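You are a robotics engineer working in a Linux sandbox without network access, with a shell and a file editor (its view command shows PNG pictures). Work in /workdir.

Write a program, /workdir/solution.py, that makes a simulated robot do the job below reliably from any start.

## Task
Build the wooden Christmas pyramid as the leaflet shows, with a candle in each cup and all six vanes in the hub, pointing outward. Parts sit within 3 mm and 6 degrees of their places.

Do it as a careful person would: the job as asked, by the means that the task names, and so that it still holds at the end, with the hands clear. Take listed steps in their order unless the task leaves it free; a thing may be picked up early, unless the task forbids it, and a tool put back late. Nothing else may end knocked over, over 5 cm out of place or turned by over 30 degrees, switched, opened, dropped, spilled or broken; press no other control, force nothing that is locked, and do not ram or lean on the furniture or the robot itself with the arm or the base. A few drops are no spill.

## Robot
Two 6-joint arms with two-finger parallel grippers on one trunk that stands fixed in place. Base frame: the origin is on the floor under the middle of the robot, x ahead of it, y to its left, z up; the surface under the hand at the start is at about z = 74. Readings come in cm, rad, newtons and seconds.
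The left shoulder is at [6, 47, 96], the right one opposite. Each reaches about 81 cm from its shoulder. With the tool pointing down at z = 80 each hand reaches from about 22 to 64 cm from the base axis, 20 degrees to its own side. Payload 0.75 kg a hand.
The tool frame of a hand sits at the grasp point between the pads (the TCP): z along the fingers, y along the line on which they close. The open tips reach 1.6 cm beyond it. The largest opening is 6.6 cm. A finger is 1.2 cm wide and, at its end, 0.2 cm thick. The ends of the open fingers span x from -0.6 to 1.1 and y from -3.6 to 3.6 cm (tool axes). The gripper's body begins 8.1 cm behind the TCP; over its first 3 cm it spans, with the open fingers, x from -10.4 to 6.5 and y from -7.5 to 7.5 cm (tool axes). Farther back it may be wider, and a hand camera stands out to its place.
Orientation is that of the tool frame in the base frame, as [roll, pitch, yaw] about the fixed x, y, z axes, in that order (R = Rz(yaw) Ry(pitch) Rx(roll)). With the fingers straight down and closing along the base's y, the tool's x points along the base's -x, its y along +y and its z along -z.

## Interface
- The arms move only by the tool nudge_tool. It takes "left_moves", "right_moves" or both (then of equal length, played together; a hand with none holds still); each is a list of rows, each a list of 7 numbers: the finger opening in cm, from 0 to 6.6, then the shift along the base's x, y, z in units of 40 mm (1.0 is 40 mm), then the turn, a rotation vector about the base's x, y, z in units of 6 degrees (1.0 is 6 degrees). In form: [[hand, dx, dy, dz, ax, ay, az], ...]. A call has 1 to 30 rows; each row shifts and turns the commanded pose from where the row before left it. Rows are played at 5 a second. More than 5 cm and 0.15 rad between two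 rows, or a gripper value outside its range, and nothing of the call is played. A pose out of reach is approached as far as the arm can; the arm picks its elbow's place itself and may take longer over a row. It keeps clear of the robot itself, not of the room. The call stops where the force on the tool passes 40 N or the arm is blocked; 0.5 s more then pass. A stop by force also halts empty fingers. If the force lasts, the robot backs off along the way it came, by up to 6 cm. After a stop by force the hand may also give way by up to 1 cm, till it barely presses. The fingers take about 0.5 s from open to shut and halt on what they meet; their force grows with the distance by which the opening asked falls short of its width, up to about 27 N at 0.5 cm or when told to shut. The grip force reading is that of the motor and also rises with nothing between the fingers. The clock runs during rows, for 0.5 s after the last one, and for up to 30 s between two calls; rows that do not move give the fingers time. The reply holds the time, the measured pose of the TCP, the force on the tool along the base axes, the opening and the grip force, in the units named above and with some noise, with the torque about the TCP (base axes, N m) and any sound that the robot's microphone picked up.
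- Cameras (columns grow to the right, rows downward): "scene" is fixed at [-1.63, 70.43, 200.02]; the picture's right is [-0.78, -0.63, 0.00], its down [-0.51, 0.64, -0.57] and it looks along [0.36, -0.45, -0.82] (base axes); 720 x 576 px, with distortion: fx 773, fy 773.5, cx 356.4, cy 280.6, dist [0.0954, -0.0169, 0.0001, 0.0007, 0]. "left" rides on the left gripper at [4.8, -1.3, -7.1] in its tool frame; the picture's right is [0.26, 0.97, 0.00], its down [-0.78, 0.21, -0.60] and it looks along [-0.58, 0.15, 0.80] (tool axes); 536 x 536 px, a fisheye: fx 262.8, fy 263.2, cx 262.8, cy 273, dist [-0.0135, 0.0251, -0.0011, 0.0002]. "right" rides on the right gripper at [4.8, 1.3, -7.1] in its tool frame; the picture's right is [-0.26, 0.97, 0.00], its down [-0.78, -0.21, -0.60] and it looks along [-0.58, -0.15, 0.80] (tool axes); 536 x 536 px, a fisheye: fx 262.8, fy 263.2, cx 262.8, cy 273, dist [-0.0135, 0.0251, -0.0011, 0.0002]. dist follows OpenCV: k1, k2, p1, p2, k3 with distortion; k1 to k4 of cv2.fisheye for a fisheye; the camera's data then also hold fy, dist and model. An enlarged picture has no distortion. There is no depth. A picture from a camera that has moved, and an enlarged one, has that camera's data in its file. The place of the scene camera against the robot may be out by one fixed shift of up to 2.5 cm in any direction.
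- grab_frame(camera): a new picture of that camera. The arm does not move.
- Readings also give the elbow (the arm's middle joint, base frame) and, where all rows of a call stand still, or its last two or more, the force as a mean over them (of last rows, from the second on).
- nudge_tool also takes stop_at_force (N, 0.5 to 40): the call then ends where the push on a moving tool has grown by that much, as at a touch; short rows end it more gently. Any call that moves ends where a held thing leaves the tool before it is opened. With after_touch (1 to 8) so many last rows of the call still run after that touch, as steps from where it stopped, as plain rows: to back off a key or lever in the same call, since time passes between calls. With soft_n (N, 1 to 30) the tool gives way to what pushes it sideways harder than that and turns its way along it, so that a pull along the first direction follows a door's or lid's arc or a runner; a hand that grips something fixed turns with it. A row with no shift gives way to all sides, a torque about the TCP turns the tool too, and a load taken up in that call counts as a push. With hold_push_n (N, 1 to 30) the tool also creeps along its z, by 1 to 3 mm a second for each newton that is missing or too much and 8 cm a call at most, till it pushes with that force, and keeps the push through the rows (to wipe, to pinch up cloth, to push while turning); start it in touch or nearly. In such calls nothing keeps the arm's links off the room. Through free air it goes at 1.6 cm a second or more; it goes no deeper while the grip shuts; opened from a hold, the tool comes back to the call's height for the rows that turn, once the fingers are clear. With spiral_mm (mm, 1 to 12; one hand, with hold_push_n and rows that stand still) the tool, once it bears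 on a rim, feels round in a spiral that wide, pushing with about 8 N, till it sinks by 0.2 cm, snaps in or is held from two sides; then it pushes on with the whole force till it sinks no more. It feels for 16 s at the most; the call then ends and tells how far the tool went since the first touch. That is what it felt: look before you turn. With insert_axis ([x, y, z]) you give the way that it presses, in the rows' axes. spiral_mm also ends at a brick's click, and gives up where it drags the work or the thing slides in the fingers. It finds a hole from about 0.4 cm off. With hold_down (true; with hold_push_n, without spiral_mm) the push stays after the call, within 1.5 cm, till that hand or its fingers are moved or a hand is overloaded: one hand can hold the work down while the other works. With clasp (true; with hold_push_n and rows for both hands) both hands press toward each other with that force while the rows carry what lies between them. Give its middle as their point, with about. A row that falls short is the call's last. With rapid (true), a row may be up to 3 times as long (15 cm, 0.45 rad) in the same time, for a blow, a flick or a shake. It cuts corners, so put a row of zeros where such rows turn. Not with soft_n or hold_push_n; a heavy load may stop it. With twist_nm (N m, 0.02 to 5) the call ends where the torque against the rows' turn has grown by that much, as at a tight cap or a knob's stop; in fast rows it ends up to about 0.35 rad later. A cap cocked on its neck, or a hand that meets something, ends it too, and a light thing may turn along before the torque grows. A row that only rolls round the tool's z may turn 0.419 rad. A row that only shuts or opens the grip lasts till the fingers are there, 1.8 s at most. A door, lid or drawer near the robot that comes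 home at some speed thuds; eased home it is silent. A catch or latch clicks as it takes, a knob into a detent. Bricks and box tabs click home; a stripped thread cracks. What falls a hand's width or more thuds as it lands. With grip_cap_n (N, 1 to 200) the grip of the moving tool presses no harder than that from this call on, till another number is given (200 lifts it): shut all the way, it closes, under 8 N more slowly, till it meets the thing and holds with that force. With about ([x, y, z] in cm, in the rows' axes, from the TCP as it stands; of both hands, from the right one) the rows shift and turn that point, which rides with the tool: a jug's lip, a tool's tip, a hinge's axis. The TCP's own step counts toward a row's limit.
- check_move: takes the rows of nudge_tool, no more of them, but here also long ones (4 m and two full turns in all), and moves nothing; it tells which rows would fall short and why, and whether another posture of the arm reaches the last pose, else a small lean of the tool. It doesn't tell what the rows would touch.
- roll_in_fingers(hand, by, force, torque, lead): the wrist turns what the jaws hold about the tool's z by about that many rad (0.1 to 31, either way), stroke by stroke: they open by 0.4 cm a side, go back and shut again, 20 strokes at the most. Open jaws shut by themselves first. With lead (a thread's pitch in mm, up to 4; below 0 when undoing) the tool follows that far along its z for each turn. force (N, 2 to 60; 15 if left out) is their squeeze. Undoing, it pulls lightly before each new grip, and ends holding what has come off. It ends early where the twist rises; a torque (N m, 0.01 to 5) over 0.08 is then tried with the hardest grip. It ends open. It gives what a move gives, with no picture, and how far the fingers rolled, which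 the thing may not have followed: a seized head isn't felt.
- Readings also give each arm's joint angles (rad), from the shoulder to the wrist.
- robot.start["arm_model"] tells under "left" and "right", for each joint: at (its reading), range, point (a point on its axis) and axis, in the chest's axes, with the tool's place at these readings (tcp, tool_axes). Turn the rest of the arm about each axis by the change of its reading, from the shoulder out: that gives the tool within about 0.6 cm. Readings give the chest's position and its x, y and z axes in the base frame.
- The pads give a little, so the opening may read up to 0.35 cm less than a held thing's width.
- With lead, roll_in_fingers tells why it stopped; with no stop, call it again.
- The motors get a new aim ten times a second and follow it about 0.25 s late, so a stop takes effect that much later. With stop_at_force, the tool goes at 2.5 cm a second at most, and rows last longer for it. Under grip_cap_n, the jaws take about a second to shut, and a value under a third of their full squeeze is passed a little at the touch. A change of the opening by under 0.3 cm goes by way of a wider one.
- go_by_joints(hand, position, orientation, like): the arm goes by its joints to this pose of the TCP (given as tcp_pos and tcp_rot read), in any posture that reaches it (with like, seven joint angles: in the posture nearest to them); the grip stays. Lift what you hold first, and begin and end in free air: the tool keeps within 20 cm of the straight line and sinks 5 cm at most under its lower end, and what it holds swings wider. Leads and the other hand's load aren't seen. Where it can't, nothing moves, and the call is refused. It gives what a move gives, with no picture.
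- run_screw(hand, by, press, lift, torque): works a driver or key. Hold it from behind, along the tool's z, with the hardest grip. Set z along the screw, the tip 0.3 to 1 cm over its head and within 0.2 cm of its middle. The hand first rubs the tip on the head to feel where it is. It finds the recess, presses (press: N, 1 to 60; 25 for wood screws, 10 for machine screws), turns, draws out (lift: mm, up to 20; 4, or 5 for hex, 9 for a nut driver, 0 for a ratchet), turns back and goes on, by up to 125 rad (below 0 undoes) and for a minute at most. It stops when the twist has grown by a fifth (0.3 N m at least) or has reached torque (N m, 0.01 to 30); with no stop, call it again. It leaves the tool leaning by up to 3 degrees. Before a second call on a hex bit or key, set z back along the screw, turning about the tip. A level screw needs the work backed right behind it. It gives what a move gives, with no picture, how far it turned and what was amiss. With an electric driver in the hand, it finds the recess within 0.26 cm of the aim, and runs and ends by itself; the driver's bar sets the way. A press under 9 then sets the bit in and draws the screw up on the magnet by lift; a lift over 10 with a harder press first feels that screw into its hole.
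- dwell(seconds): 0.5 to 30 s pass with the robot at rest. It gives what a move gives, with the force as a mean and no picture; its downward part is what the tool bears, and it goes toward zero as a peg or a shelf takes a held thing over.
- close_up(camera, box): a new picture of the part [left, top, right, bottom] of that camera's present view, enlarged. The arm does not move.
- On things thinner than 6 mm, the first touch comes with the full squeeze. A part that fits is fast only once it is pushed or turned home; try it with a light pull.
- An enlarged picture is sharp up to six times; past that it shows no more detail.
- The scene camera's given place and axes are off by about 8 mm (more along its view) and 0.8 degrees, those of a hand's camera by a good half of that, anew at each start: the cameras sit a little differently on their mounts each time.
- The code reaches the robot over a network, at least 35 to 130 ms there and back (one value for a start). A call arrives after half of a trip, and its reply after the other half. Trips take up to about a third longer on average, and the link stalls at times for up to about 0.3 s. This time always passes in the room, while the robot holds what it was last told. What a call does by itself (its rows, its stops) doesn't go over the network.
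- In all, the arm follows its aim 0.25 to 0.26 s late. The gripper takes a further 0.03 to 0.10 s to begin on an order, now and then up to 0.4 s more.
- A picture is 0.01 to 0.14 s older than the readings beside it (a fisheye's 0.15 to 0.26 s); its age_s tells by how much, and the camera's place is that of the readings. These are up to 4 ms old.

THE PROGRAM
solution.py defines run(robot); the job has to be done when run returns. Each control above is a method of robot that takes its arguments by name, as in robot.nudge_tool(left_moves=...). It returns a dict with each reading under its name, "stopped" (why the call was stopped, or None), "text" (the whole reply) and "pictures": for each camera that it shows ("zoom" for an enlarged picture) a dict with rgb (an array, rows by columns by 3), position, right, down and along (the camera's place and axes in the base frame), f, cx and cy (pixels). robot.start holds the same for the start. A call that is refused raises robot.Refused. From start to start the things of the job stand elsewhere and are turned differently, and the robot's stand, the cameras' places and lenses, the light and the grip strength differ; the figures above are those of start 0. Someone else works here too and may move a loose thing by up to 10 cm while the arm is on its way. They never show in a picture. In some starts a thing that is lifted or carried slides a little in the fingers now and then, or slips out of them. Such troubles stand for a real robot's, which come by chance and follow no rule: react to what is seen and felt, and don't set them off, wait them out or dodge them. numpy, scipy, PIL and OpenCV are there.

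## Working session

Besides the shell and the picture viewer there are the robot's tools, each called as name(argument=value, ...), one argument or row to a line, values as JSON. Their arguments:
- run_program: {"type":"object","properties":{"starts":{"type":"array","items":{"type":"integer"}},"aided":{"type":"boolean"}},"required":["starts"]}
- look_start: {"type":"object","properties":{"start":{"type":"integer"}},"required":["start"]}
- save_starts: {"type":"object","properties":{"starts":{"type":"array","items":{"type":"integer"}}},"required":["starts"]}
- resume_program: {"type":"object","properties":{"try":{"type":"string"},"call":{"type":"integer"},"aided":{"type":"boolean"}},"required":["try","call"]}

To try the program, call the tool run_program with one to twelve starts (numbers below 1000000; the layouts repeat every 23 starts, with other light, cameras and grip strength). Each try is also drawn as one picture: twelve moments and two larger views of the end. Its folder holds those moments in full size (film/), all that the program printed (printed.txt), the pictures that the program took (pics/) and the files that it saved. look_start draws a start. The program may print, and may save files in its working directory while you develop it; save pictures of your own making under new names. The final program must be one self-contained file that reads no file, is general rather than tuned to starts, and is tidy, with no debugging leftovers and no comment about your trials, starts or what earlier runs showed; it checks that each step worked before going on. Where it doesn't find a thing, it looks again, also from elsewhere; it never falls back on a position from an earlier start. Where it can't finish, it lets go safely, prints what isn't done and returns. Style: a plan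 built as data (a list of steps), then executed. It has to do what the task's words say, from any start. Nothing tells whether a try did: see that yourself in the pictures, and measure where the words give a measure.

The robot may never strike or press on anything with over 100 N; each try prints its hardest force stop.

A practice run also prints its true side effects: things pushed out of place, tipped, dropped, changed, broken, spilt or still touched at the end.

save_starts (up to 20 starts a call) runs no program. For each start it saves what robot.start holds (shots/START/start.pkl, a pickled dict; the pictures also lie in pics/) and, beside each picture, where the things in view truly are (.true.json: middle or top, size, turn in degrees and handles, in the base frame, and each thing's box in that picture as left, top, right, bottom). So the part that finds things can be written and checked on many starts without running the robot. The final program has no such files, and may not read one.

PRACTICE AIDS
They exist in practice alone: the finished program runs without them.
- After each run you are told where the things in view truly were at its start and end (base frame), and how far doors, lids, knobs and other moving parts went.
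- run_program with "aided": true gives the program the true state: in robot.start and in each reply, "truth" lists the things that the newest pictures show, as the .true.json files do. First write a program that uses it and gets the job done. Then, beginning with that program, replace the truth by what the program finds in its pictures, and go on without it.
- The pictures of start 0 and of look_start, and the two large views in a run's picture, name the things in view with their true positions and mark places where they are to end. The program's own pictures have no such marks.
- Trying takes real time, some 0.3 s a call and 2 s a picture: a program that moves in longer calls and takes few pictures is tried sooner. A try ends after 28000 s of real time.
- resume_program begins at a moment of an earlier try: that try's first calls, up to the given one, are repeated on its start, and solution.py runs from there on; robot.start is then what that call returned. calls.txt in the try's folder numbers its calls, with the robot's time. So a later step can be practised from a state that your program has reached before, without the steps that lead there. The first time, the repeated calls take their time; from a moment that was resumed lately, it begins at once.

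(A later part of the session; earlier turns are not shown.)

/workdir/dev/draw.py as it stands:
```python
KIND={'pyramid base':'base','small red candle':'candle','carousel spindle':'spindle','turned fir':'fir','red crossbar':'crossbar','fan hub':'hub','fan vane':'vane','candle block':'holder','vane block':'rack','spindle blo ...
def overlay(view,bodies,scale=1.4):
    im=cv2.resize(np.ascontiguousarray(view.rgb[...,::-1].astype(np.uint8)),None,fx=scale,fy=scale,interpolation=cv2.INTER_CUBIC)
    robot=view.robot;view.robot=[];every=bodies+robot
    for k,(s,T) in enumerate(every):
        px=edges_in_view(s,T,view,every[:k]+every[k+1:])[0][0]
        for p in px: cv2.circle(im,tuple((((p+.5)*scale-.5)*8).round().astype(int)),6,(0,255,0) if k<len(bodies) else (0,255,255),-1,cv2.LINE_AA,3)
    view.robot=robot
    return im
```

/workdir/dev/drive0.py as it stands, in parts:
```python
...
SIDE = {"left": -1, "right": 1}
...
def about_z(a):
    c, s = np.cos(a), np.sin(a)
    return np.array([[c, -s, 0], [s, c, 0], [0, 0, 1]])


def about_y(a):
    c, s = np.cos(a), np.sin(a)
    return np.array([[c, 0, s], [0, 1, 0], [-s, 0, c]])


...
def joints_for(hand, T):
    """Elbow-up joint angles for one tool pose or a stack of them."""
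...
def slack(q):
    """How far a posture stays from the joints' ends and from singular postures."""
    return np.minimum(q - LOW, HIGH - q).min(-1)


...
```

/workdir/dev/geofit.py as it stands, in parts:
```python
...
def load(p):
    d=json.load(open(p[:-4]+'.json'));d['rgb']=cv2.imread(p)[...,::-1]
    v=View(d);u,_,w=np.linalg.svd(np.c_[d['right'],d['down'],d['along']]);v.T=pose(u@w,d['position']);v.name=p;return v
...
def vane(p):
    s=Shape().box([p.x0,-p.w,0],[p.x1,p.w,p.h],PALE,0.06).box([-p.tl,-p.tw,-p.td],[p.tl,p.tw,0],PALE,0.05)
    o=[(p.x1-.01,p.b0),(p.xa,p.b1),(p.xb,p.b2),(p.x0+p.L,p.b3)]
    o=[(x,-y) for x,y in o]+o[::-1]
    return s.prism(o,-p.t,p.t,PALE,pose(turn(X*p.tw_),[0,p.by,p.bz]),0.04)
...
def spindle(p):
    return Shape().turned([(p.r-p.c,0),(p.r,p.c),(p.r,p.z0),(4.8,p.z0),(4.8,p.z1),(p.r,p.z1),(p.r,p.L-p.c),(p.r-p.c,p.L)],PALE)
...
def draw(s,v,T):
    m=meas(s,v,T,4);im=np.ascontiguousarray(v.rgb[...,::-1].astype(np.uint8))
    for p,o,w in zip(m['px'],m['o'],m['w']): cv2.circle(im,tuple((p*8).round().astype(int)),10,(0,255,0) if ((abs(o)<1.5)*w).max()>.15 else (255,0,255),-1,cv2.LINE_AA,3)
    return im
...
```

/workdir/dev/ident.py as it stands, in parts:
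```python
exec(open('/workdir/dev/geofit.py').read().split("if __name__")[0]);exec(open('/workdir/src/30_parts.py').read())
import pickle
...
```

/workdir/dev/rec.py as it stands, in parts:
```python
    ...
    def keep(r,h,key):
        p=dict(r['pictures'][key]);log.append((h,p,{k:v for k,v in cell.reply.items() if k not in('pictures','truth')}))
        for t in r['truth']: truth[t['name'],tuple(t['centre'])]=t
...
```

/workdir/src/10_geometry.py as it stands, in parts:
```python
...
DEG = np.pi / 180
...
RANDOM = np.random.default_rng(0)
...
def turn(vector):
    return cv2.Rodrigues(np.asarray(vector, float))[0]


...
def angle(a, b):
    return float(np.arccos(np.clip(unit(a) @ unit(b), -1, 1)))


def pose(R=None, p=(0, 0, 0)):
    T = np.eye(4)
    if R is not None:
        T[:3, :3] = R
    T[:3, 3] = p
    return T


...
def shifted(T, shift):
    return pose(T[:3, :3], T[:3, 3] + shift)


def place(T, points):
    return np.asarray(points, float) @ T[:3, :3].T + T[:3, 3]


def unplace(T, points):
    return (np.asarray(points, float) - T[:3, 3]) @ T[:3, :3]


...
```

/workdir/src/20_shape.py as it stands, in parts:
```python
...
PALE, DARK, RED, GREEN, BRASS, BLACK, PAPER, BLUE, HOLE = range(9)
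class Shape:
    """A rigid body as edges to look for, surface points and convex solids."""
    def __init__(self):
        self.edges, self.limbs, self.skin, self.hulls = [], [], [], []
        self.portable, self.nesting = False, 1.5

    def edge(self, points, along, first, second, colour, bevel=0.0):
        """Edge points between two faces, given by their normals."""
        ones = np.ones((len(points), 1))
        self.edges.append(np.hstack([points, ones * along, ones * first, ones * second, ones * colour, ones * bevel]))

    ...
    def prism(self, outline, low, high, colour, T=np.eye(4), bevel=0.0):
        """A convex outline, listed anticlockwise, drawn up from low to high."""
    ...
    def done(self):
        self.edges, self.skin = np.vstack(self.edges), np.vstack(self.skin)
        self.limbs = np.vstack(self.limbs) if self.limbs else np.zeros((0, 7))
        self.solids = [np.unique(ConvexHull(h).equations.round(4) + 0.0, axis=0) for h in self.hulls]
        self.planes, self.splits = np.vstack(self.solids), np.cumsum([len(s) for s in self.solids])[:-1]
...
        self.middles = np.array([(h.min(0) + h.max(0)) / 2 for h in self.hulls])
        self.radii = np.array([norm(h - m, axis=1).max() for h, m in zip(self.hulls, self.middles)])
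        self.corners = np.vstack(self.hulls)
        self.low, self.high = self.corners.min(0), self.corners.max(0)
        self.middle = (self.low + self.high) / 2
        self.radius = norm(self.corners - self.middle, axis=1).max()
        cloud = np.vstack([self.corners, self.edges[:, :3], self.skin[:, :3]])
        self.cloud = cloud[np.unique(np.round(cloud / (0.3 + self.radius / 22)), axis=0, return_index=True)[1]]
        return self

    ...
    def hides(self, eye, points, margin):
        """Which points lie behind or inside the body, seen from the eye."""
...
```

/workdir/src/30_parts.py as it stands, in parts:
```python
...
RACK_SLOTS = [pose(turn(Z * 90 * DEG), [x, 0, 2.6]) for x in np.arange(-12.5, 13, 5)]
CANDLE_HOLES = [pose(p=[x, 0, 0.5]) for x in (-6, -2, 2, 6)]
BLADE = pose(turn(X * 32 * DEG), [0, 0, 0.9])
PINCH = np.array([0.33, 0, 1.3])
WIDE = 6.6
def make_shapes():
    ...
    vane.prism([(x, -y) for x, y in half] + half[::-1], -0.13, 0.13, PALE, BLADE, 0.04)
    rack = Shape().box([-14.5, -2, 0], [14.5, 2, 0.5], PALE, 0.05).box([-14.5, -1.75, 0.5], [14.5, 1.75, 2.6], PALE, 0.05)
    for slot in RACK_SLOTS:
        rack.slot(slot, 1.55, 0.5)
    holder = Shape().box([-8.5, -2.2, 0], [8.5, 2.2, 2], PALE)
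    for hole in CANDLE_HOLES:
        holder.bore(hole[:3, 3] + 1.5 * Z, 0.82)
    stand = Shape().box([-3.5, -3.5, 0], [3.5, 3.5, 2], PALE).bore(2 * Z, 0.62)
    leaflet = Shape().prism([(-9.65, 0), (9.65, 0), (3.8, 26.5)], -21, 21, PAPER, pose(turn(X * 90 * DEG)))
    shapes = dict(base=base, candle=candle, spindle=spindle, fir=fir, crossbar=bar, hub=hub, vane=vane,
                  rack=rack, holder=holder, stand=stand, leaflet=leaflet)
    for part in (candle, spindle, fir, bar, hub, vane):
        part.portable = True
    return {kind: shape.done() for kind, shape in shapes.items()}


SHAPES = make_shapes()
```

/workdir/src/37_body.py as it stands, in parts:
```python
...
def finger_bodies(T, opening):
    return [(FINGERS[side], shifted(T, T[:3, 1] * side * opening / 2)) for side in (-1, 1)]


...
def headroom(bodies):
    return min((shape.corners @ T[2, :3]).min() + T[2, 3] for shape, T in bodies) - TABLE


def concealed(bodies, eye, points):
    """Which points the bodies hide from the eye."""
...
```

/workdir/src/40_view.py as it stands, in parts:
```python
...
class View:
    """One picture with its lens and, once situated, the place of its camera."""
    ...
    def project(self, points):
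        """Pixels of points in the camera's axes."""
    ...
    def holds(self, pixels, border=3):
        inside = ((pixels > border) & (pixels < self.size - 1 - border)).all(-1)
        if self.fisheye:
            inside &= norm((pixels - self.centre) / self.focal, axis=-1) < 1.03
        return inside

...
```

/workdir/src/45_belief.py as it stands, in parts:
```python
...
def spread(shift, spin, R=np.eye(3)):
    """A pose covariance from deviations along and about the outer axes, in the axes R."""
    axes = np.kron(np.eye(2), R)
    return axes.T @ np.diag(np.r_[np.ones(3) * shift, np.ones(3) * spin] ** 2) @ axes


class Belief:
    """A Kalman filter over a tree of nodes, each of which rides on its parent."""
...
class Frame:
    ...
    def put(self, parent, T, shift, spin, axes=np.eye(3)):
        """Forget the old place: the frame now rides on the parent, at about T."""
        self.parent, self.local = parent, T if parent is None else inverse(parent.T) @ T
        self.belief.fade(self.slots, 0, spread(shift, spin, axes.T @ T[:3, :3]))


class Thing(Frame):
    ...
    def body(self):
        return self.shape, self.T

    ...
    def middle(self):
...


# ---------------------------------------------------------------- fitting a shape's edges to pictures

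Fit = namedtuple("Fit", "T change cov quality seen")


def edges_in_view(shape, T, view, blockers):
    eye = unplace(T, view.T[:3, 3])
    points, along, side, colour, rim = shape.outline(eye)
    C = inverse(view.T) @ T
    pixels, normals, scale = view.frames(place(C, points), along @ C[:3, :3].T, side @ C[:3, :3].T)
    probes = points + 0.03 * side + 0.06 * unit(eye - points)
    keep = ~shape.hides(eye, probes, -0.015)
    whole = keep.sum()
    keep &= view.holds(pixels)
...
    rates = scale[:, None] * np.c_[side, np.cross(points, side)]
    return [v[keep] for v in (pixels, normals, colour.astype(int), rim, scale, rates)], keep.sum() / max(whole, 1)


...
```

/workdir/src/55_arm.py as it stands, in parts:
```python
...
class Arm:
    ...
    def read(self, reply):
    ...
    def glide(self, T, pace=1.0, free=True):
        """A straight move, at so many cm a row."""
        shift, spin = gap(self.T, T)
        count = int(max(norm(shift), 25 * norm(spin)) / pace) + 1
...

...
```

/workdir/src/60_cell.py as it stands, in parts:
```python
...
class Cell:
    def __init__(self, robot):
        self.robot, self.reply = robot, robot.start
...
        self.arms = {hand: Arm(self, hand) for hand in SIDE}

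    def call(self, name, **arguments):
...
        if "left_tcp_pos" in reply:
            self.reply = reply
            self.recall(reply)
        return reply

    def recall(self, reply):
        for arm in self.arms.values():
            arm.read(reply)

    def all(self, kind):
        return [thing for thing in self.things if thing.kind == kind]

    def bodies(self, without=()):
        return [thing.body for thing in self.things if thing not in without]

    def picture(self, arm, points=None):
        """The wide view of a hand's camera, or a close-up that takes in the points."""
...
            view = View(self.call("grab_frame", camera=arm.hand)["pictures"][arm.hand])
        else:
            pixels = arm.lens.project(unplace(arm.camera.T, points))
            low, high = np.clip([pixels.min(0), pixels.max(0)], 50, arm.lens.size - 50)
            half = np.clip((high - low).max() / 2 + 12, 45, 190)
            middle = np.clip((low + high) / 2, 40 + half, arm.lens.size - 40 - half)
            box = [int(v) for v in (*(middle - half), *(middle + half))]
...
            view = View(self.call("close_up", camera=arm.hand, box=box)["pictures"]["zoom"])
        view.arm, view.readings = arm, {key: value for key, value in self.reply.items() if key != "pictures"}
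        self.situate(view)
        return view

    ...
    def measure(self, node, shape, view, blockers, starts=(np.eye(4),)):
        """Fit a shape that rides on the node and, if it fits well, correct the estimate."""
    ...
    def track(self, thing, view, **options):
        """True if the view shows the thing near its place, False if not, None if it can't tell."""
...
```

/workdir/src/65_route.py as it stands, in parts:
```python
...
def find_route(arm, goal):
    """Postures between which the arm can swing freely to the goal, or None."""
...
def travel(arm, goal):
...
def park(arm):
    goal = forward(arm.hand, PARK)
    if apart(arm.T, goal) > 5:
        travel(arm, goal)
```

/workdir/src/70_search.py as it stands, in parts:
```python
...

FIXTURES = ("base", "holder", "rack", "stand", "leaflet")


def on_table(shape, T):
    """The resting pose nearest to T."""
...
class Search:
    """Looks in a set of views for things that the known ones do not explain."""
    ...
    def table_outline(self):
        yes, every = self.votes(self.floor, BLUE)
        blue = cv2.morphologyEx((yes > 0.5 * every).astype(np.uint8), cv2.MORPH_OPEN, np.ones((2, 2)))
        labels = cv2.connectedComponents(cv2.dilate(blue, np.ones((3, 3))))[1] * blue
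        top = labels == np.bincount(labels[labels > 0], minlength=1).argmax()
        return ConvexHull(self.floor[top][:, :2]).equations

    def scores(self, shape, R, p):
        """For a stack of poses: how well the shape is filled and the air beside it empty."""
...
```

View /workdir/m.png

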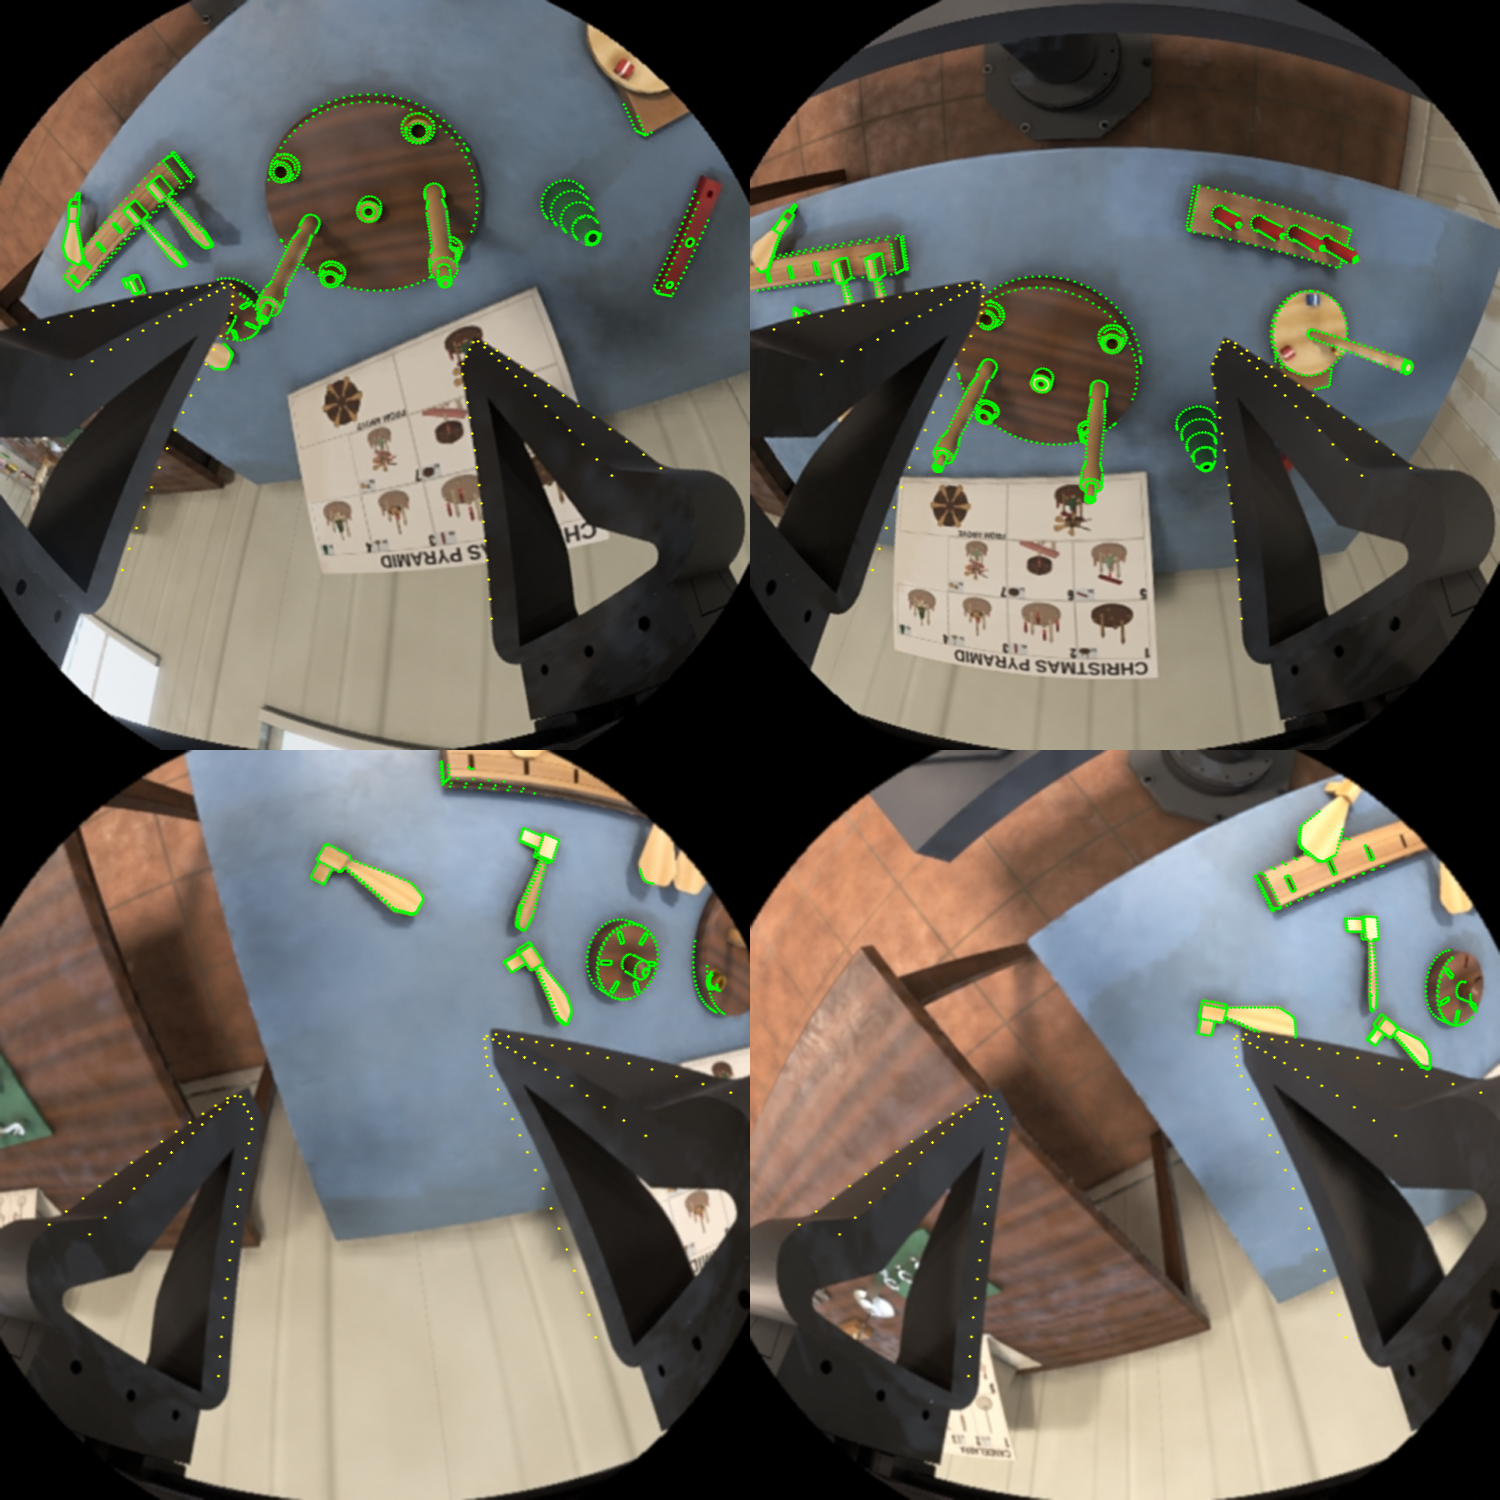

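```bash
cd /workdir; python3 - <<'EOF'
p='/workdir/src/30_parts.py';s=open(p).read()
s=s.replace('''    leaflet = Shape().prism([(-9.65, 0), (9.65, 0), (3.8, 26.5)], -21, 21, PAPER, pose(turn(X * 90 * DEG)))
''','''    leaflet = Shape().prism([(0, -21), (29.7, -21), (29.7, 21), (0, 21)], 0, 0.1, PAPER, pose(turn(-Y * 62.5 * DEG)))
''')
open(p,'w').write(s)
p='/workdir/src/45_belief.py';s=open(p).read()
s=s.replace('''        return place(self.T, self.shape.middle)
''','''        return place(self.T, self.shape.middle)

    def lay(self, T, doubt):
        """The thing is loose, at about T; unless it leans on something, the table settles its height and tilt."""
        flat, self.seat = on_table(self.shape, T), None
        spin = min(2 * doubt / self.shape.radius, 0.15)
        if not self.shape.portable or abs(headroom([(self.shape, T)])) < 0.25 and angle(flat[:3, 2], T[:3, 2]) < 0.06:
            self.put(None, flat, [doubt, doubt, 0.01], [self.shape.rocking, self.shape.rocking, spin])
        else:
            self.put(None, T, doubt, spin)
''')
open(p,'w').write(s)
p='/workdir/src/20_shape.py';s=open(p).read()
s=s.replace("self.portable, self.nesting = False, 1.5","self.portable, self.nesting, self.rocking = False, 1.5, 0.002")
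open(p,'w').write(s)
p='/workdir/src/30_parts.py';s=open(p).read()
s=s.replace("        part.portable = True\n","        part.portable = True\n    spindle.rocking = vane.rocking = 0.02\n")
open(p,'w').write(s)
p='/workdir/src/70_search.py';s=open(p).read()
s=s.replace('''FIXTURES = ("base", "holder", "rack", "stand", "leaflet")


''','')
open(p,'w').write(s)
p='/workdir/src/60_cell.py';s=open(p).read()
s=s.replace("self.belief, self.things = Belief(), []","self.belief, self.things, self.table = Belief(), [], None")
s=s.replace('''    def picture(self''','''    def inland(self, points):
        """How far points lie inside the table's edge."""
        return -(points[..., :2] @ self.table[:, :2].T + self.table[:, 2]).max(-1)

    def picture(self''')
s=s.replace('''        if points is None:
            view =''','''        self.call("dwell", seconds=0.5)
        if points is None:
            view =''').replace('''            self.call("dwell", seconds=0.5)
            view = View(self.call("close''','''            view = View(self.call("close''')
open(p,'w').write(s)
EOF
cat > src/72_survey.py <<'EOF'
STATIONS = [(34, 14, 103, -15, 0), (46, 12, 105, -45, 15), (50, 30, 104, -25, 10),
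            (50, 48, 104, -10, 5), (36, 54, 103, 15, -5), (33, 34, 102, -60, 0)]
KIT = ["fir", "crossbar", "spindle", "rack", "holder", *["candle"] * 4, "hub", "stand", *["vane"] * 6, "leaflet"]
FOUND = 0.45


def station(hand, x, y, z, yaw, lean):
    R = about_z(-SIDE[hand] * yaw * DEG) @ about_y(np.pi - lean * DEG)
    return pose(R, [x, -SIDE[hand] * y, z])


def overview(arm, stray=0.0):
    """Wide views from above one arm's half of the table."""
    park(arm.partner)
    views = []
    for numbers in STATIONS:
        T = station(arm.hand, *(numbers + stray * RANDOM.uniform(-1, 1, 5) * [6, 7, 0, 40, 10]))
        if slack(joints_for(arm.hand, T)) > 0 and find_route(arm, T):
            travel(arm, T)
            views.append(arm.cell.picture(arm))
    return views


def revisit(cell, views, measure=lambda view: None):
    """Measure in earlier views, then place their cameras by all that is known."""
    for action in (measure, cell.situate):
        for view in views:
            cell.recall(view.readings)
            action(view)
    cell.recall(cell.reply)


def usual_places(cell, kind):
    """The free holes in the block in which parts of this kind come."""
    block, holes = HOMES.get(kind, (None, []))
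    places = [thing.T @ hole for thing in cell.all(block) for hole in holes]
    return [T for T in places if all(norm(T[:3, 3] - thing.T[:3, 3]) > 1 for thing in cell.all(kind))]


def discover(cell, thing, views, near=None):
    """Look for a thing in the views and, if it is there, add it to the known ones."""
    def allowed(points):
        return (cell.inland(points) > 0) & (near is None or norm((points - near)[..., :2], axis=-1) < 22)

    mark, T = Search(views, cell.bodies()).find(thing.shape, allowed, usual_places(cell, thing.kind))
    if mark > FOUND:
        thing.lay(T, 0.4)
        cell.things.append(thing)
        revisit(cell, views, lambda view: cell.track(thing, view))
    return mark > FOUND


def find_base(cell, views):
    """Find the base in a single view, then bring all views into agreement on it."""
    cell.table = Search(views, []).table_outline()
    base, best = Thing(cell.belief, "base"), (0, None)
    for view in sorted(views, key=lambda view: abs(view.T[1, 3]))[:6]:
        if best[0] < 0.65:
            found = Search([view], []).find(base.shape, lambda points: cell.inland(points) > 0)
            best = max(best, found, key=lambda pair: pair[0])
    if best[0] > FOUND:
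        base.lay(best[1], 2.0)
        cell.things.append(base)
        views.sort(key=lambda view: norm(view.T[:3, 3] - base.middle))
        revisit(cell, views, lambda view: cell.track(base, view))
        cell.table = Search(views, cell.bodies()).table_outline()
    return best[0] > FOUND


def survey(cell):
    """Learn where the cameras sit, how the readings err and where everything lies."""
    views, missing = [], [Thing(cell.belief, kind) for kind in KIT]
    for arm in cell.arms.values():
        arm.glide(shifted(arm.T, Z * max(0.5, 103 - arm.T[2, 3])), 2)
    for stray in (0, 1, 1):
        fresh = []
        for arm in cell.arms.values():
            own = overview(arm, stray)
            for shape, T in finger_bodies(np.eye(4), WIDE):
                finger = Frame(cell.belief, arm, T, spread(0.03, 0.004))
                revisit(cell, own, lambda view: cell.measure_finger(finger, shape, view))
            fresh += own
        views = fresh + views[:6]
        revisit(cell, views, lambda view: [cell.track(thing, view) for thing in cell.things])
        if cell.things or find_base(cell, views):
            missing = [thing for thing in missing if not discover(cell, thing, views)]
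        if not any(thing.shape.portable for thing in missing):
            break
    return missing


EOF
python3 - <<'EOF'
p='/workdir/src/30_parts.py';s=open(p).read()
s=s.replace("BLADE = pose",'''HOMES = {"candle": ("holder", CANDLE_HOLES),
         "vane": ("rack", [slot @ pose(turn(Z * way)) for slot in RACK_SLOTS for way in (0, np.pi)])}
BLADE = pose''')
open(p,'w').write(s)
p='/workdir/src/72_survey.py';s=open(p).read()
s=s.replace("cell.measure_finger(finger, shape, view)","cell.measure(finger, shape, view, [])")
open(p,'w').write(s)
p='/workdir/src/45_belief.py';s=open(p).read()
s=s.replace('''    keep[keep] = ~concealed(blockers + view.robot, view.T[:3, 3], place(T, probes[keep]))
''','''    blockers = blockers + [body for body in view.robot if body[0] is not shape]
    keep[keep] = ~concealed(blockers, view.T[:3, 3], place(T, probes[keep]))
''')
open(p,'w').write(s)
EOF
cat > dev/det.py <<'EOF'
exec(open('/workdir/dev/lib.py').read())
exec(open('/workdir/dev/draw.py').read())
class Fake:
    def __init__(s,start): s.start=start
MARK=[];_find=Search.find
def find(s,shape,*a):
    r=_find(s,shape,*a);MARK.append((shape,r));return r
Search.find=find
def go(st,show=False):
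    global overview
    start,log,truth=pickle.load(open(f'/workdir/runs/017_start{st}/log.pkl','rb'));t0=time.time();MARK.clear()
    cell=Cell(Fake(start));views=[]
    for h,p,r in log:
        v=View(p);v.arm=cell.arms[h];v.readings=r;views.append(v)
    def overview(arm,stray):
        if stray: raise Setback
        return [v for v in views if v.arm is arm]
    try: survey(cell)
    except Setback: print('INCOMPLETE')
    out=[];E=[]
    for t in cell.things:
        E.append(min([t.middle-u['centre'] for u in truth if KIND[u['name']]==t.kind!='leaflet'],key=norm,default=np.full(3,np.nan)))
    med=np.nanmedian(E,0)
    for t,e in zip(cell.things,E):
        m=min([r for s,r in MARK if s is t.shape and r[1] is not None],key=lambda r:norm(r[1][:3,3]-t.T[:3,3]))[0];e=norm(e-med)
        out.append(f"{t.kind[:3]} {m*100:.0f}/{e*10:.0f}"+'!!'*int(e>.4))
    print(st,med.round(2),' '.join(out),'%.1fs'%(time.time()-t0),[(k,round(float(r[0]),2)) for s,r in MARK for k in SHAPES if SHAPES[k] is s and r[0]<FOUND])
    if show:
        ims=[overlay(views[i],cell.bodies(),1.2) for i in (1,5,8,11)];cv2.imwrite('/workdir/m.png',np.vstack([np.hstack(ims[:2]),np.hstack(ims[2:])]))
    pickle.dump(([(t.kind,t.T) for t in cell.things],cell.table),open(f'/workdir/dev/world{st}.pkl','wb'))
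    return cell
if __name__=='__main__':
    for st in sys.argv[1:]: go(st,len(sys.argv)==2)
EOF
(python3 dev/det.py 0 1 2 3 4 > /tmp/a.txt & python3 dev/det.py 6 8 13 14 19; wait; cat /tmp/a.txt)
```

```text
Traceback (most recent call last):
  File "/workdir/dev/det.py", line 33, in <module>
    for st in sys.argv[1:]: go(st,len(sys.argv)==2)
                            ~~^^^^^^^^^^^^^^^^^^^^^
  File "/workdir/dev/det.py", line 18, in go
    try: survey(cell)
         ~~~~~~^^^^^^
  File "/workdir/src/72_survey.py", line 74, in survey
    arm.glide(shifted(arm.T, Z * max(0.5, 103 - arm.T[2, 3])), 2)
    ~~~~~~~~~^^^^^^^^^^^^^^^^^^^^^^^^^^^^^^^^^^^^^^^^^^^^^^^^^^^^
  File "/workdir/src/55_arm.py", line 103, in glide
    self.follow([blend(self.T, T, k / count) for k in range(1, count + 1)], free)
    ~~~~~~~~~~~^^^^^^^^^^^^^^^^^^^^^^^^^^^^^^^^^^^^^^^^^^^^^^^^^^^^^^^^^^^^^^^^^^
  File "/workdir/src/55_arm.py", line 92, in follow
    stopped = self.send(aims + aims[-1:])
  File "/workdir/src/55_arm.py", line 76, in send
    reply = self.cell.call("nudge_tool", **{self.hand + "_moves": rows[first:first + 30]}, **options)
  File "/workdir/src/60_cell.py", line 13, in call
    reply = getattr(self.robot, name)(**arguments)
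            ~~~~~~~^^^^^^^^^^^^^^^^^^
AttributeError: 'Fake' object has no attribute 'nudge_tool'
Traceback (most recent call last):
  File "/workdir/dev/det.py", line 33, in <module>
    for st in sys.argv[1:]: go(st,len(sys.argv)==2)
                            ~~^^^^^^^^^^^^^^^^^^^^^
  File "/workdir/dev/det.py", line 18, in go
    try: survey(cell)
         ~~~~~~^^^^^^
  File "/workdir/src/72_survey.py", line 74, in survey
    arm.glide(shifted(arm.T, Z * max(0.5, 103 - arm.T[2, 3])), 2)
    ~~~~~~~~~^^^^^^^^^^^^^^^^^^^^^^^^^^^^^^^^^^^^^^^^^^^^^^^^^^^^
  File "/workdir/src/55_arm.py", line 103, in glide
    self.follow([blend(self.T, T, k / count) for k in range(1, count + 1)], free)
    ~~~~~~~~~~~^^^^^^^^^^^^^^^^^^^^^^^^^^^^^^^^^^^^^^^^^^^^^^^^^^^^^^^^^^^^^^^^^^
  File "/workdir/src/55_arm.py", line 92, in follow
    stopped = self.send(aims + aims[-1:])
  File "/workdir/src/55_arm.py", line 76, in send
    reply = self.cell.call("nudge_tool", **{self.hand + "_moves": rows[first:first + 30]}, **options)
  File "/workdir/src/60_cell.py", line 13, in call
    reply = getattr(self.robot, name)(**arguments)
            ~~~~~~~^^^^^^^^^^^^^^^^^^
AttributeError: 'Fake' object has no attribute 'nudge_tool'
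```

```bash
cd /workdir; sed -i 's/^MARK=\[\];/Arm.glide=lambda *a:None\nMARK=[];/' dev/det.py; (python3 dev/det.py 0 1 2 3 4 > /tmp/a.txt 2>&1 & python3 dev/det.py 6 8 13 14 19 2>&1 | tail -12; wait; tail -12 /tmp/a.txt)
```

```text
INCOMPLETE
6 [ 0.34 -0.37 -0.  ] bas 66/2 fir 47/2 cro 88/3 spi 80/4!! rac 72/6!! hol 80/2 can 88/6!! can 75/1 can 81/2 can 77/0 hub 74/3 sta 94/3 van 82/5!! van 79/4 van 77/3 van 79/5!! van 76/2 lea 49/nan 11.4s [('vane', 0.3)]
8 [-0.24 -0.11  0.04] bas 72/0 fir 50/1 cro 89/2 spi 85/2 rac 76/3 hol 74/2 can 87/1 can 76/3 can 71/5!! can 69/5!! hub 89/32!! sta 91/2 van 77/2 van 77/1 van 74/1 van 76/1 van 74/2 van 75/2 lea 47/nan 12.5s []
INCOMPLETE
13 [0.37 0.52 0.  ] bas 60/2 fir 49/0 cro 89/3 spi 76/3 rac 76/2 hol 72/1 can 87/3 can 78/2 can 71/3 can 70/2 hub 75/3 sta 91/3 van 81/4 van 78/2 van 68/6!! van 45/3 15.4s [('vane', 0.39), ('vane', 0.39), ('leaflet', 0.17)]
INCOMPLETE
14 [-0.46  0.41  0.  ] bas 73/1 cro 89/2 spi 81/4!! rac 77/2 hol 78/2 can 87/6!! can 86/3 can 59/4!! can 58/4!! hub 73/3 sta 83/5!! van 82/4 van 79/4 van 79/5!! van 77/5!! van 77/2 9.2s [('fir', 0.41), ('vane', 0.33), ('leaflet', 0.45)]
19 [0.49 0.1  0.  ] bas 73/1 fir 46/2 cro 83/2 spi 78/2 rac 73/1 hol 70/1 can 78/2 can 75/1 can 68/2 can 58/2 hub 89/32!! sta 89/3 van 77/1 van 70/1 van 73/2 van 73/2 van 71/3 van 69/2 10.8s [('leaflet', 0.4)]
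0 [-0.44  0.06  0.02] bas 85/1 fir 55/1 cro 91/2 spi 87/1 rac 63/0 hol 76/1 can 84/1 can 82/1 can 76/2 can 70/3 hub 75/1 sta 82/2 van 83/1 van 82/1 van 80/1 van 77/1 van 66/1 van 57/16!! 11.6s [('leaflet', 0.21)]
INCOMPLETE
1 [-0.11 -0.44  0.02] bas 72/0 fir 51/1 cro 71/2 spi 76/1 rac 55/2 hol 69/1 can 93/2 can 80/2 can 66/1 can 65/1 hub 72/1 van 76/1 van 76/1 van 73/1 van 66/1 van 74/0 16.4s [('base', 0.14), ('stand', 0.27), ('vane', 0.36), ('leaflet', 0.23)]
INCOMPLETE
2 [0.26 0.   0.  ] bas 70/1 fir 52/1 cro 89/1 spi 81/2 rac 77/2 hol 75/0 can 87/3 can 89/1 can 84/2 can 83/4!! hub 79/1 sta 90/1 van 77/3 van 76/1 van 71/1 van 78/1 van 75/1 11.2s [('vane', 0.33), ('leaflet', 0.21)]
3 [-0.6   0.12  0.01] bas 77/1 fir 51/1 cro 81/1 spi 81/3 rac 71/2 hol 76/1 can 89/1 can 76/2 can 90/3 can 61/1 hub 77/2 sta 90/2 van 76/1 van 75/1 van 80/2 van 76/1 van 75/2 van 73/2 9.4s [('base', 0.09), ('leaflet', 0.17)]
INCOMPLETE
4 [0.44 0.34 0.  ] bas 71/1 fir 47/0 cro 91/2 spi 80/2 rac 61/2 hol 69/1 can 77/2 can 74/2 can 79/13!! can 67/1 hub 75/4 sta 83/1 van 79/3 van 77/4!! van 76/2 van 71/5!! van 65/3 10.8s [('vane', 0.35), ('leaflet', 0.39)]
```

```bash
cd /workdir; cat > dev/det2.py <<'EOF'
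exec(open('/workdir/dev/det.py').read().split("if __name__")[0])
CH=[];_ck=Search.check
def ck(s,shape,T,tilt):
    r=_ck(s,shape,T,tilt);CH.append((s,shape,T,tilt,r));return r
Search.check=ck
ims=[]
for st in sys.argv[1:]:
    CH.clear();cell=go(st);truth=pickle.load(open(f'/workdir/runs/017_start{st}/log.pkl','rb'))[2]
    for u in truth:
        k=KIND[u['name']]
        if k!='leaflet' and min([norm(t.middle-u['centre']) for t in cell.all(k)],default=9)>1.3:
            print('  lost',k,u['centre'],u['yaw'],u['tilt'],'inland %.1f'%cell.inland(np.array(u['centre'])));S=[c[0] for c in CH if c[1] is SHAPES[k]][-1]
            for s,sh,T,tilt,r in CH:
                if s is S: print('    ',tilt,place(T,sh.middle).round(1),'yaw %.0f tilt %.0f'%(np.arctan2(T[1,0],T[0,0])/DEG,angle(T[:3,2],Z)/DEG),'score %.2f mark %.2f'%(s.scores(sh,T[None,:3,:3],T[None,:3,3])[0],r[0]))
            vs=[v for v in S.views if v.holds(v.project(unplace(v.T,u['centre'])),20) and not concealed(v.robot,v.T[:3,3],np.array([u['centre']]))[0]];print('   views',len(vs))
            for v in sorted(vs,key=lambda v:norm(v.T[:3,3]-u['centre']))[:2]:
                p=v.project(unplace(v.T,u['centre']))*2;ims.append(cv2.getRectSubPix(overlay(v,cell.bodies(),2),(260,260),tuple(p)))
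ims+=[0*ims[0]]*(-len(ims)%6)
cv2.imwrite('/workdir/m.png',np.vstack([np.hstack(ims[i:i+6]) for i in range(0,len(ims),6)]))
EOF
python3 - <<'EOF'
p='/workdir/src/45_belief.py';s=open(p).read()
s=s.replace('''    rates = scale[:, None] * np.c_[side''','''    if shape.plain:
        rim[rim & keep] = ~shape.hides(eye, 3 * probes[rim & keep] - 2 * eye + 0.3 * side[rim & keep], 0)
    rates = scale[:, None] * np.c_[side''')
open(p,'w').write(s)
p='/workdir/src/20_shape.py';s=open(p).read()
s=s.replace("self.colour = int(self.skin[0, 6])","self.colour, self.plain = int(self.skin[0, 6]), np.ptp(self.skin[:, 6]) == 0")
open(p,'w').write(s)
EOF
python3 dev/det2.py 6 13 14 1 2>&1 | cut -c1-260
```

```text
INCOMPLETE
6 [ 0.38 -0.34 -0.  ] bas 66/1 fir 67/2 cro 89/2 spi 84/3 rac 69/6!! hol 80/1 can 88/6!! can 75/1 can 81/1 can 74/1 hub 77/3 sta 92/2 van 83/4 van 82/5!! van 80/3 van 79/5!! van 47/15!! 8.9s [('vane', 0.35), ('leaflet', 0.38)]
  lost vane [29.1, 13.1, 75.0] -164.0 76 inland 4.8
     0 [ 28.4 -30.4  79.1] yaw 127 tilt 90 score 0.47 mark 0.32
     0 [ 28.3 -30.   79.1] yaw 134 tilt 90 score 0.45 mark 0.24
     0 [ 28.9 -31.1  79.1] yaw -96 tilt 90 score 0.43 mark 0.28
     0 [ 28.9 -31.1  79.1] yaw 101 tilt 90 score 0.42 mark 0.34
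     0 [ 28.6 -31.7  79.1] yaw -86 tilt 90 score 0.41 mark 0.35
     0.6 [ 29.5 -32.1  76.7] yaw -98 tilt 57 score 0.49 mark 0.37
     0.6 [ 28.1 -32.1  76.5] yaw 91 tilt 58 score 0.47 mark 0.35
     0.6 [ 29.3 -31.8  76.5] yaw 84 tilt 129 score 0.46 mark 0.30
     0.6 [ 28.3 -31.4  77.6] yaw -93 tilt 117 score 0.44 mark 0.28
     0.6 [ 29.4 -29.7  78.9] yaw 74 tilt 118 score 0.44 mark 0.32
   views 3
  lost vane [27.9, -31.7, 75.0] -95.0 76 inland 3.9
     0 [ 28.4 -30.4  79.1] yaw 127 tilt 90 score 0.47 mark 0.32
     0 [ 28.3 -30.   79.1] yaw 134 tilt 90 score 0.45 mark 0.24
     0 [ 28.9 -31.1  79.1] yaw -96 tilt 90 score 0.43 mark 0.28
     0 [ 28.9 -31.1  79.1] yaw 101 tilt 90 score 0.42 mark 0.34
     0 [ 28.6 -31.7  79.1] yaw -86 tilt 90 score 0.41 mark 0.35
     0.6 [ 29.5 -32.1  76.7] yaw -98 tilt 57 score 0.49 mark 0.37
     0.6 [ 28.1 -32.1  76.5] yaw 91 tilt 58 score 0.47 mark 0.35
     0.6 [ 29.3 -31.8  76.5] yaw 84 tilt 129 score 0.46 mark 0.30
     0.6 [ 28.3 -31.4  77.6] yaw -93 tilt 117 score 0.44 mark 0.28
     0.6 [ 29.4 -29.7  78.9] yaw 74 tilt 118 score 0.44 mark 0.32
   views 3
13 [0.34 0.57 0.  ] bas 59/2 fir 68/1 cro 92/3 spi 77/3 rac 73/3 hol 73/1 can 87/3 can 79/1 can 72/3 can 71/1 hub 81/4 sta 91/2 van 81/3 van 52/6!! van 47/7!! van 74/4!! van 74/7!! van 72/5!! 13.0s [('leaflet', 0.17)]
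14 [-0.42  0.43  0.  ] bas 72/1 fir 62/4 cro 93/2 spi 85/4!! rac 76/2 hol 78/2 can 86/6!! can 83/3 can 57/4 can 58/4!! hub 79/3 sta 83/5!! van 83/4 van 79/5!! van 82/3 van 79/5!! van 75/6!! van 48/16!! 9.9s [('leaflet', 0.44)]
  lost vane [44.4, -7.6, 75.0] -12.0 76 inland 20.3
     0 [44.4 -6.  75.3] yaw -10 tilt 90 score 0.42 mark 0.48
     0 [72.7  6.4 75.3] yaw 46 tilt 148 score 0.36 mark 0.18
     0 [74.   6.6 75.3] yaw 5 tilt 148 score 0.34 mark 0.25
     0 [43.5 76.4 75.3] yaw 167 tilt 148 score 0.34 mark 0.23
     0 [23.4 77.1 75.3] yaw 149 tilt 148 score 0.34 mark 0.19
     0.6 [44.3 -7.3 75. ] yaw -178 tilt 145 score 0.43 mark 0.38
     0.6 [72.7  6.  76.8] yaw 33 tilt 137 score 0.39 mark 0.36
     0.6 [72.5  4.3 79.3] yaw -163 tilt 155 score 0.38 mark 0.28
     0.6 [72.8  6.6 77.6] yaw -139 tilt 147 score 0.37 mark 0.28
     0.6 [71.1  4.2 78.4] yaw -146 tilt 113 score 0.37 mark 0.32
   views 7
INCOMPLETE
1 [-0.1  -0.41  0.  ] bas 72/0 fir 69/1 cro 71/1 spi 81/1 rac 54/1 hol 69/1 can 93/2 can 81/2 can 67/1 can 65/1 hub 77/1 van 82/1 van 78/1 van 77/1 van 68/1 14.1s [('base', 0.09), ('stand', 0.26), ('vane', 0.34), ('vane', 0.34), ('leaflet', 0.22)]
  lost vane [34.2, 18.9, 75.0] -110.0 76 inland 5.2
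     0 [36.4 -5.3 79.1] yaw -78 tilt 90 score 0.46 mark 0.25
     0 [36.1 -4.3 79.1] yaw 107 tilt 90 score 0.45 mark 0.23
     0 [36.2 -5.4 79.1] yaw 90 tilt 90 score 0.45 mark 0.27
     0 [37.5 -7.1 75.3] yaw -74 tilt 148 score 0.40 mark 0.31
     0 [37.6 -6.7 75.3] yaw -68 tilt 148 score 0.39 mark 0.31
     0.6 [78.1 -3.6 77.1] yaw 178 tilt 148 score 0.46 mark 0.29
     0.6 [75.6 -2.3 78.5] yaw 173 tilt 35 score 0.44 mark 0.35
     0.6 [76.3 -3.1 76.5] yaw 16 tilt 145 score 0.44 mark 0.31
     0.6 [75.8 -2.4 77.4] yaw 12 tilt 143 score 0.43 mark 0.34
     0.6 [74.8 -2.1 79. ] yaw -179 tilt 46 score 0.41 mark 0.39
   views 4
  lost vane [35.8, -6.6, 76.0] -96.0 32 inland 6.8
     0 [36.4 -5.3 79.1] yaw -78 tilt 90 score 0.46 mark 0.25
     0 [36.1 -4.3 79.1] yaw 107 tilt 90 score 0.45 mark 0.23
     0 [36.2 -5.4 79.1] yaw 90 tilt 90 score 0.45 mark 0.27
     0 [37.5 -7.1 75.3] yaw -74 tilt 148 score 0.40 mark 0.31
     0 [37.6 -6.7 75.3] yaw -68 tilt 148 score 0.39 mark 0.31
     0.6 [78.1 -3.6 77.1] yaw 178 tilt 148 score 0.46 mark 0.29
     0.6 [75.6 -2.3 78.5] yaw 173 tilt 35 score 0.44 mark 0.35
     0.6 [76.3 -3.1 76.5] yaw 16 tilt 145 score 0.44 mark 0.31
     0.6 [75.8 -2.4 77.4] yaw 12 tilt 143 score 0.43 mark 0.34
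     0.6 [74.8 -2.1 79. ] yaw -179 tilt 46 score 0.41 mark 0.39
   views 4
  lost stand [50.3, 43.9, 75.0] -89.0 0 inland 21.3
     0 [ 45.9 -33.8  75. ] yaw -169 tilt 0 score 0.37 mark 0.23
     0 [ 43.6 -35.   75. ] yaw 132 tilt 0 score 0.35 mark 0.10
     0 [ 43.5 -35.   75. ] yaw 132 tilt 0 score 0.35 mark 0.11
     0 [ 46.1 -12.1  75. ] yaw 138 tilt 0 score 0.34 mark 0.11
     0 [ 48.6 -12.5  75. ] yaw -174 tilt 0 score 0.34 mark 0.26
   views 4
```

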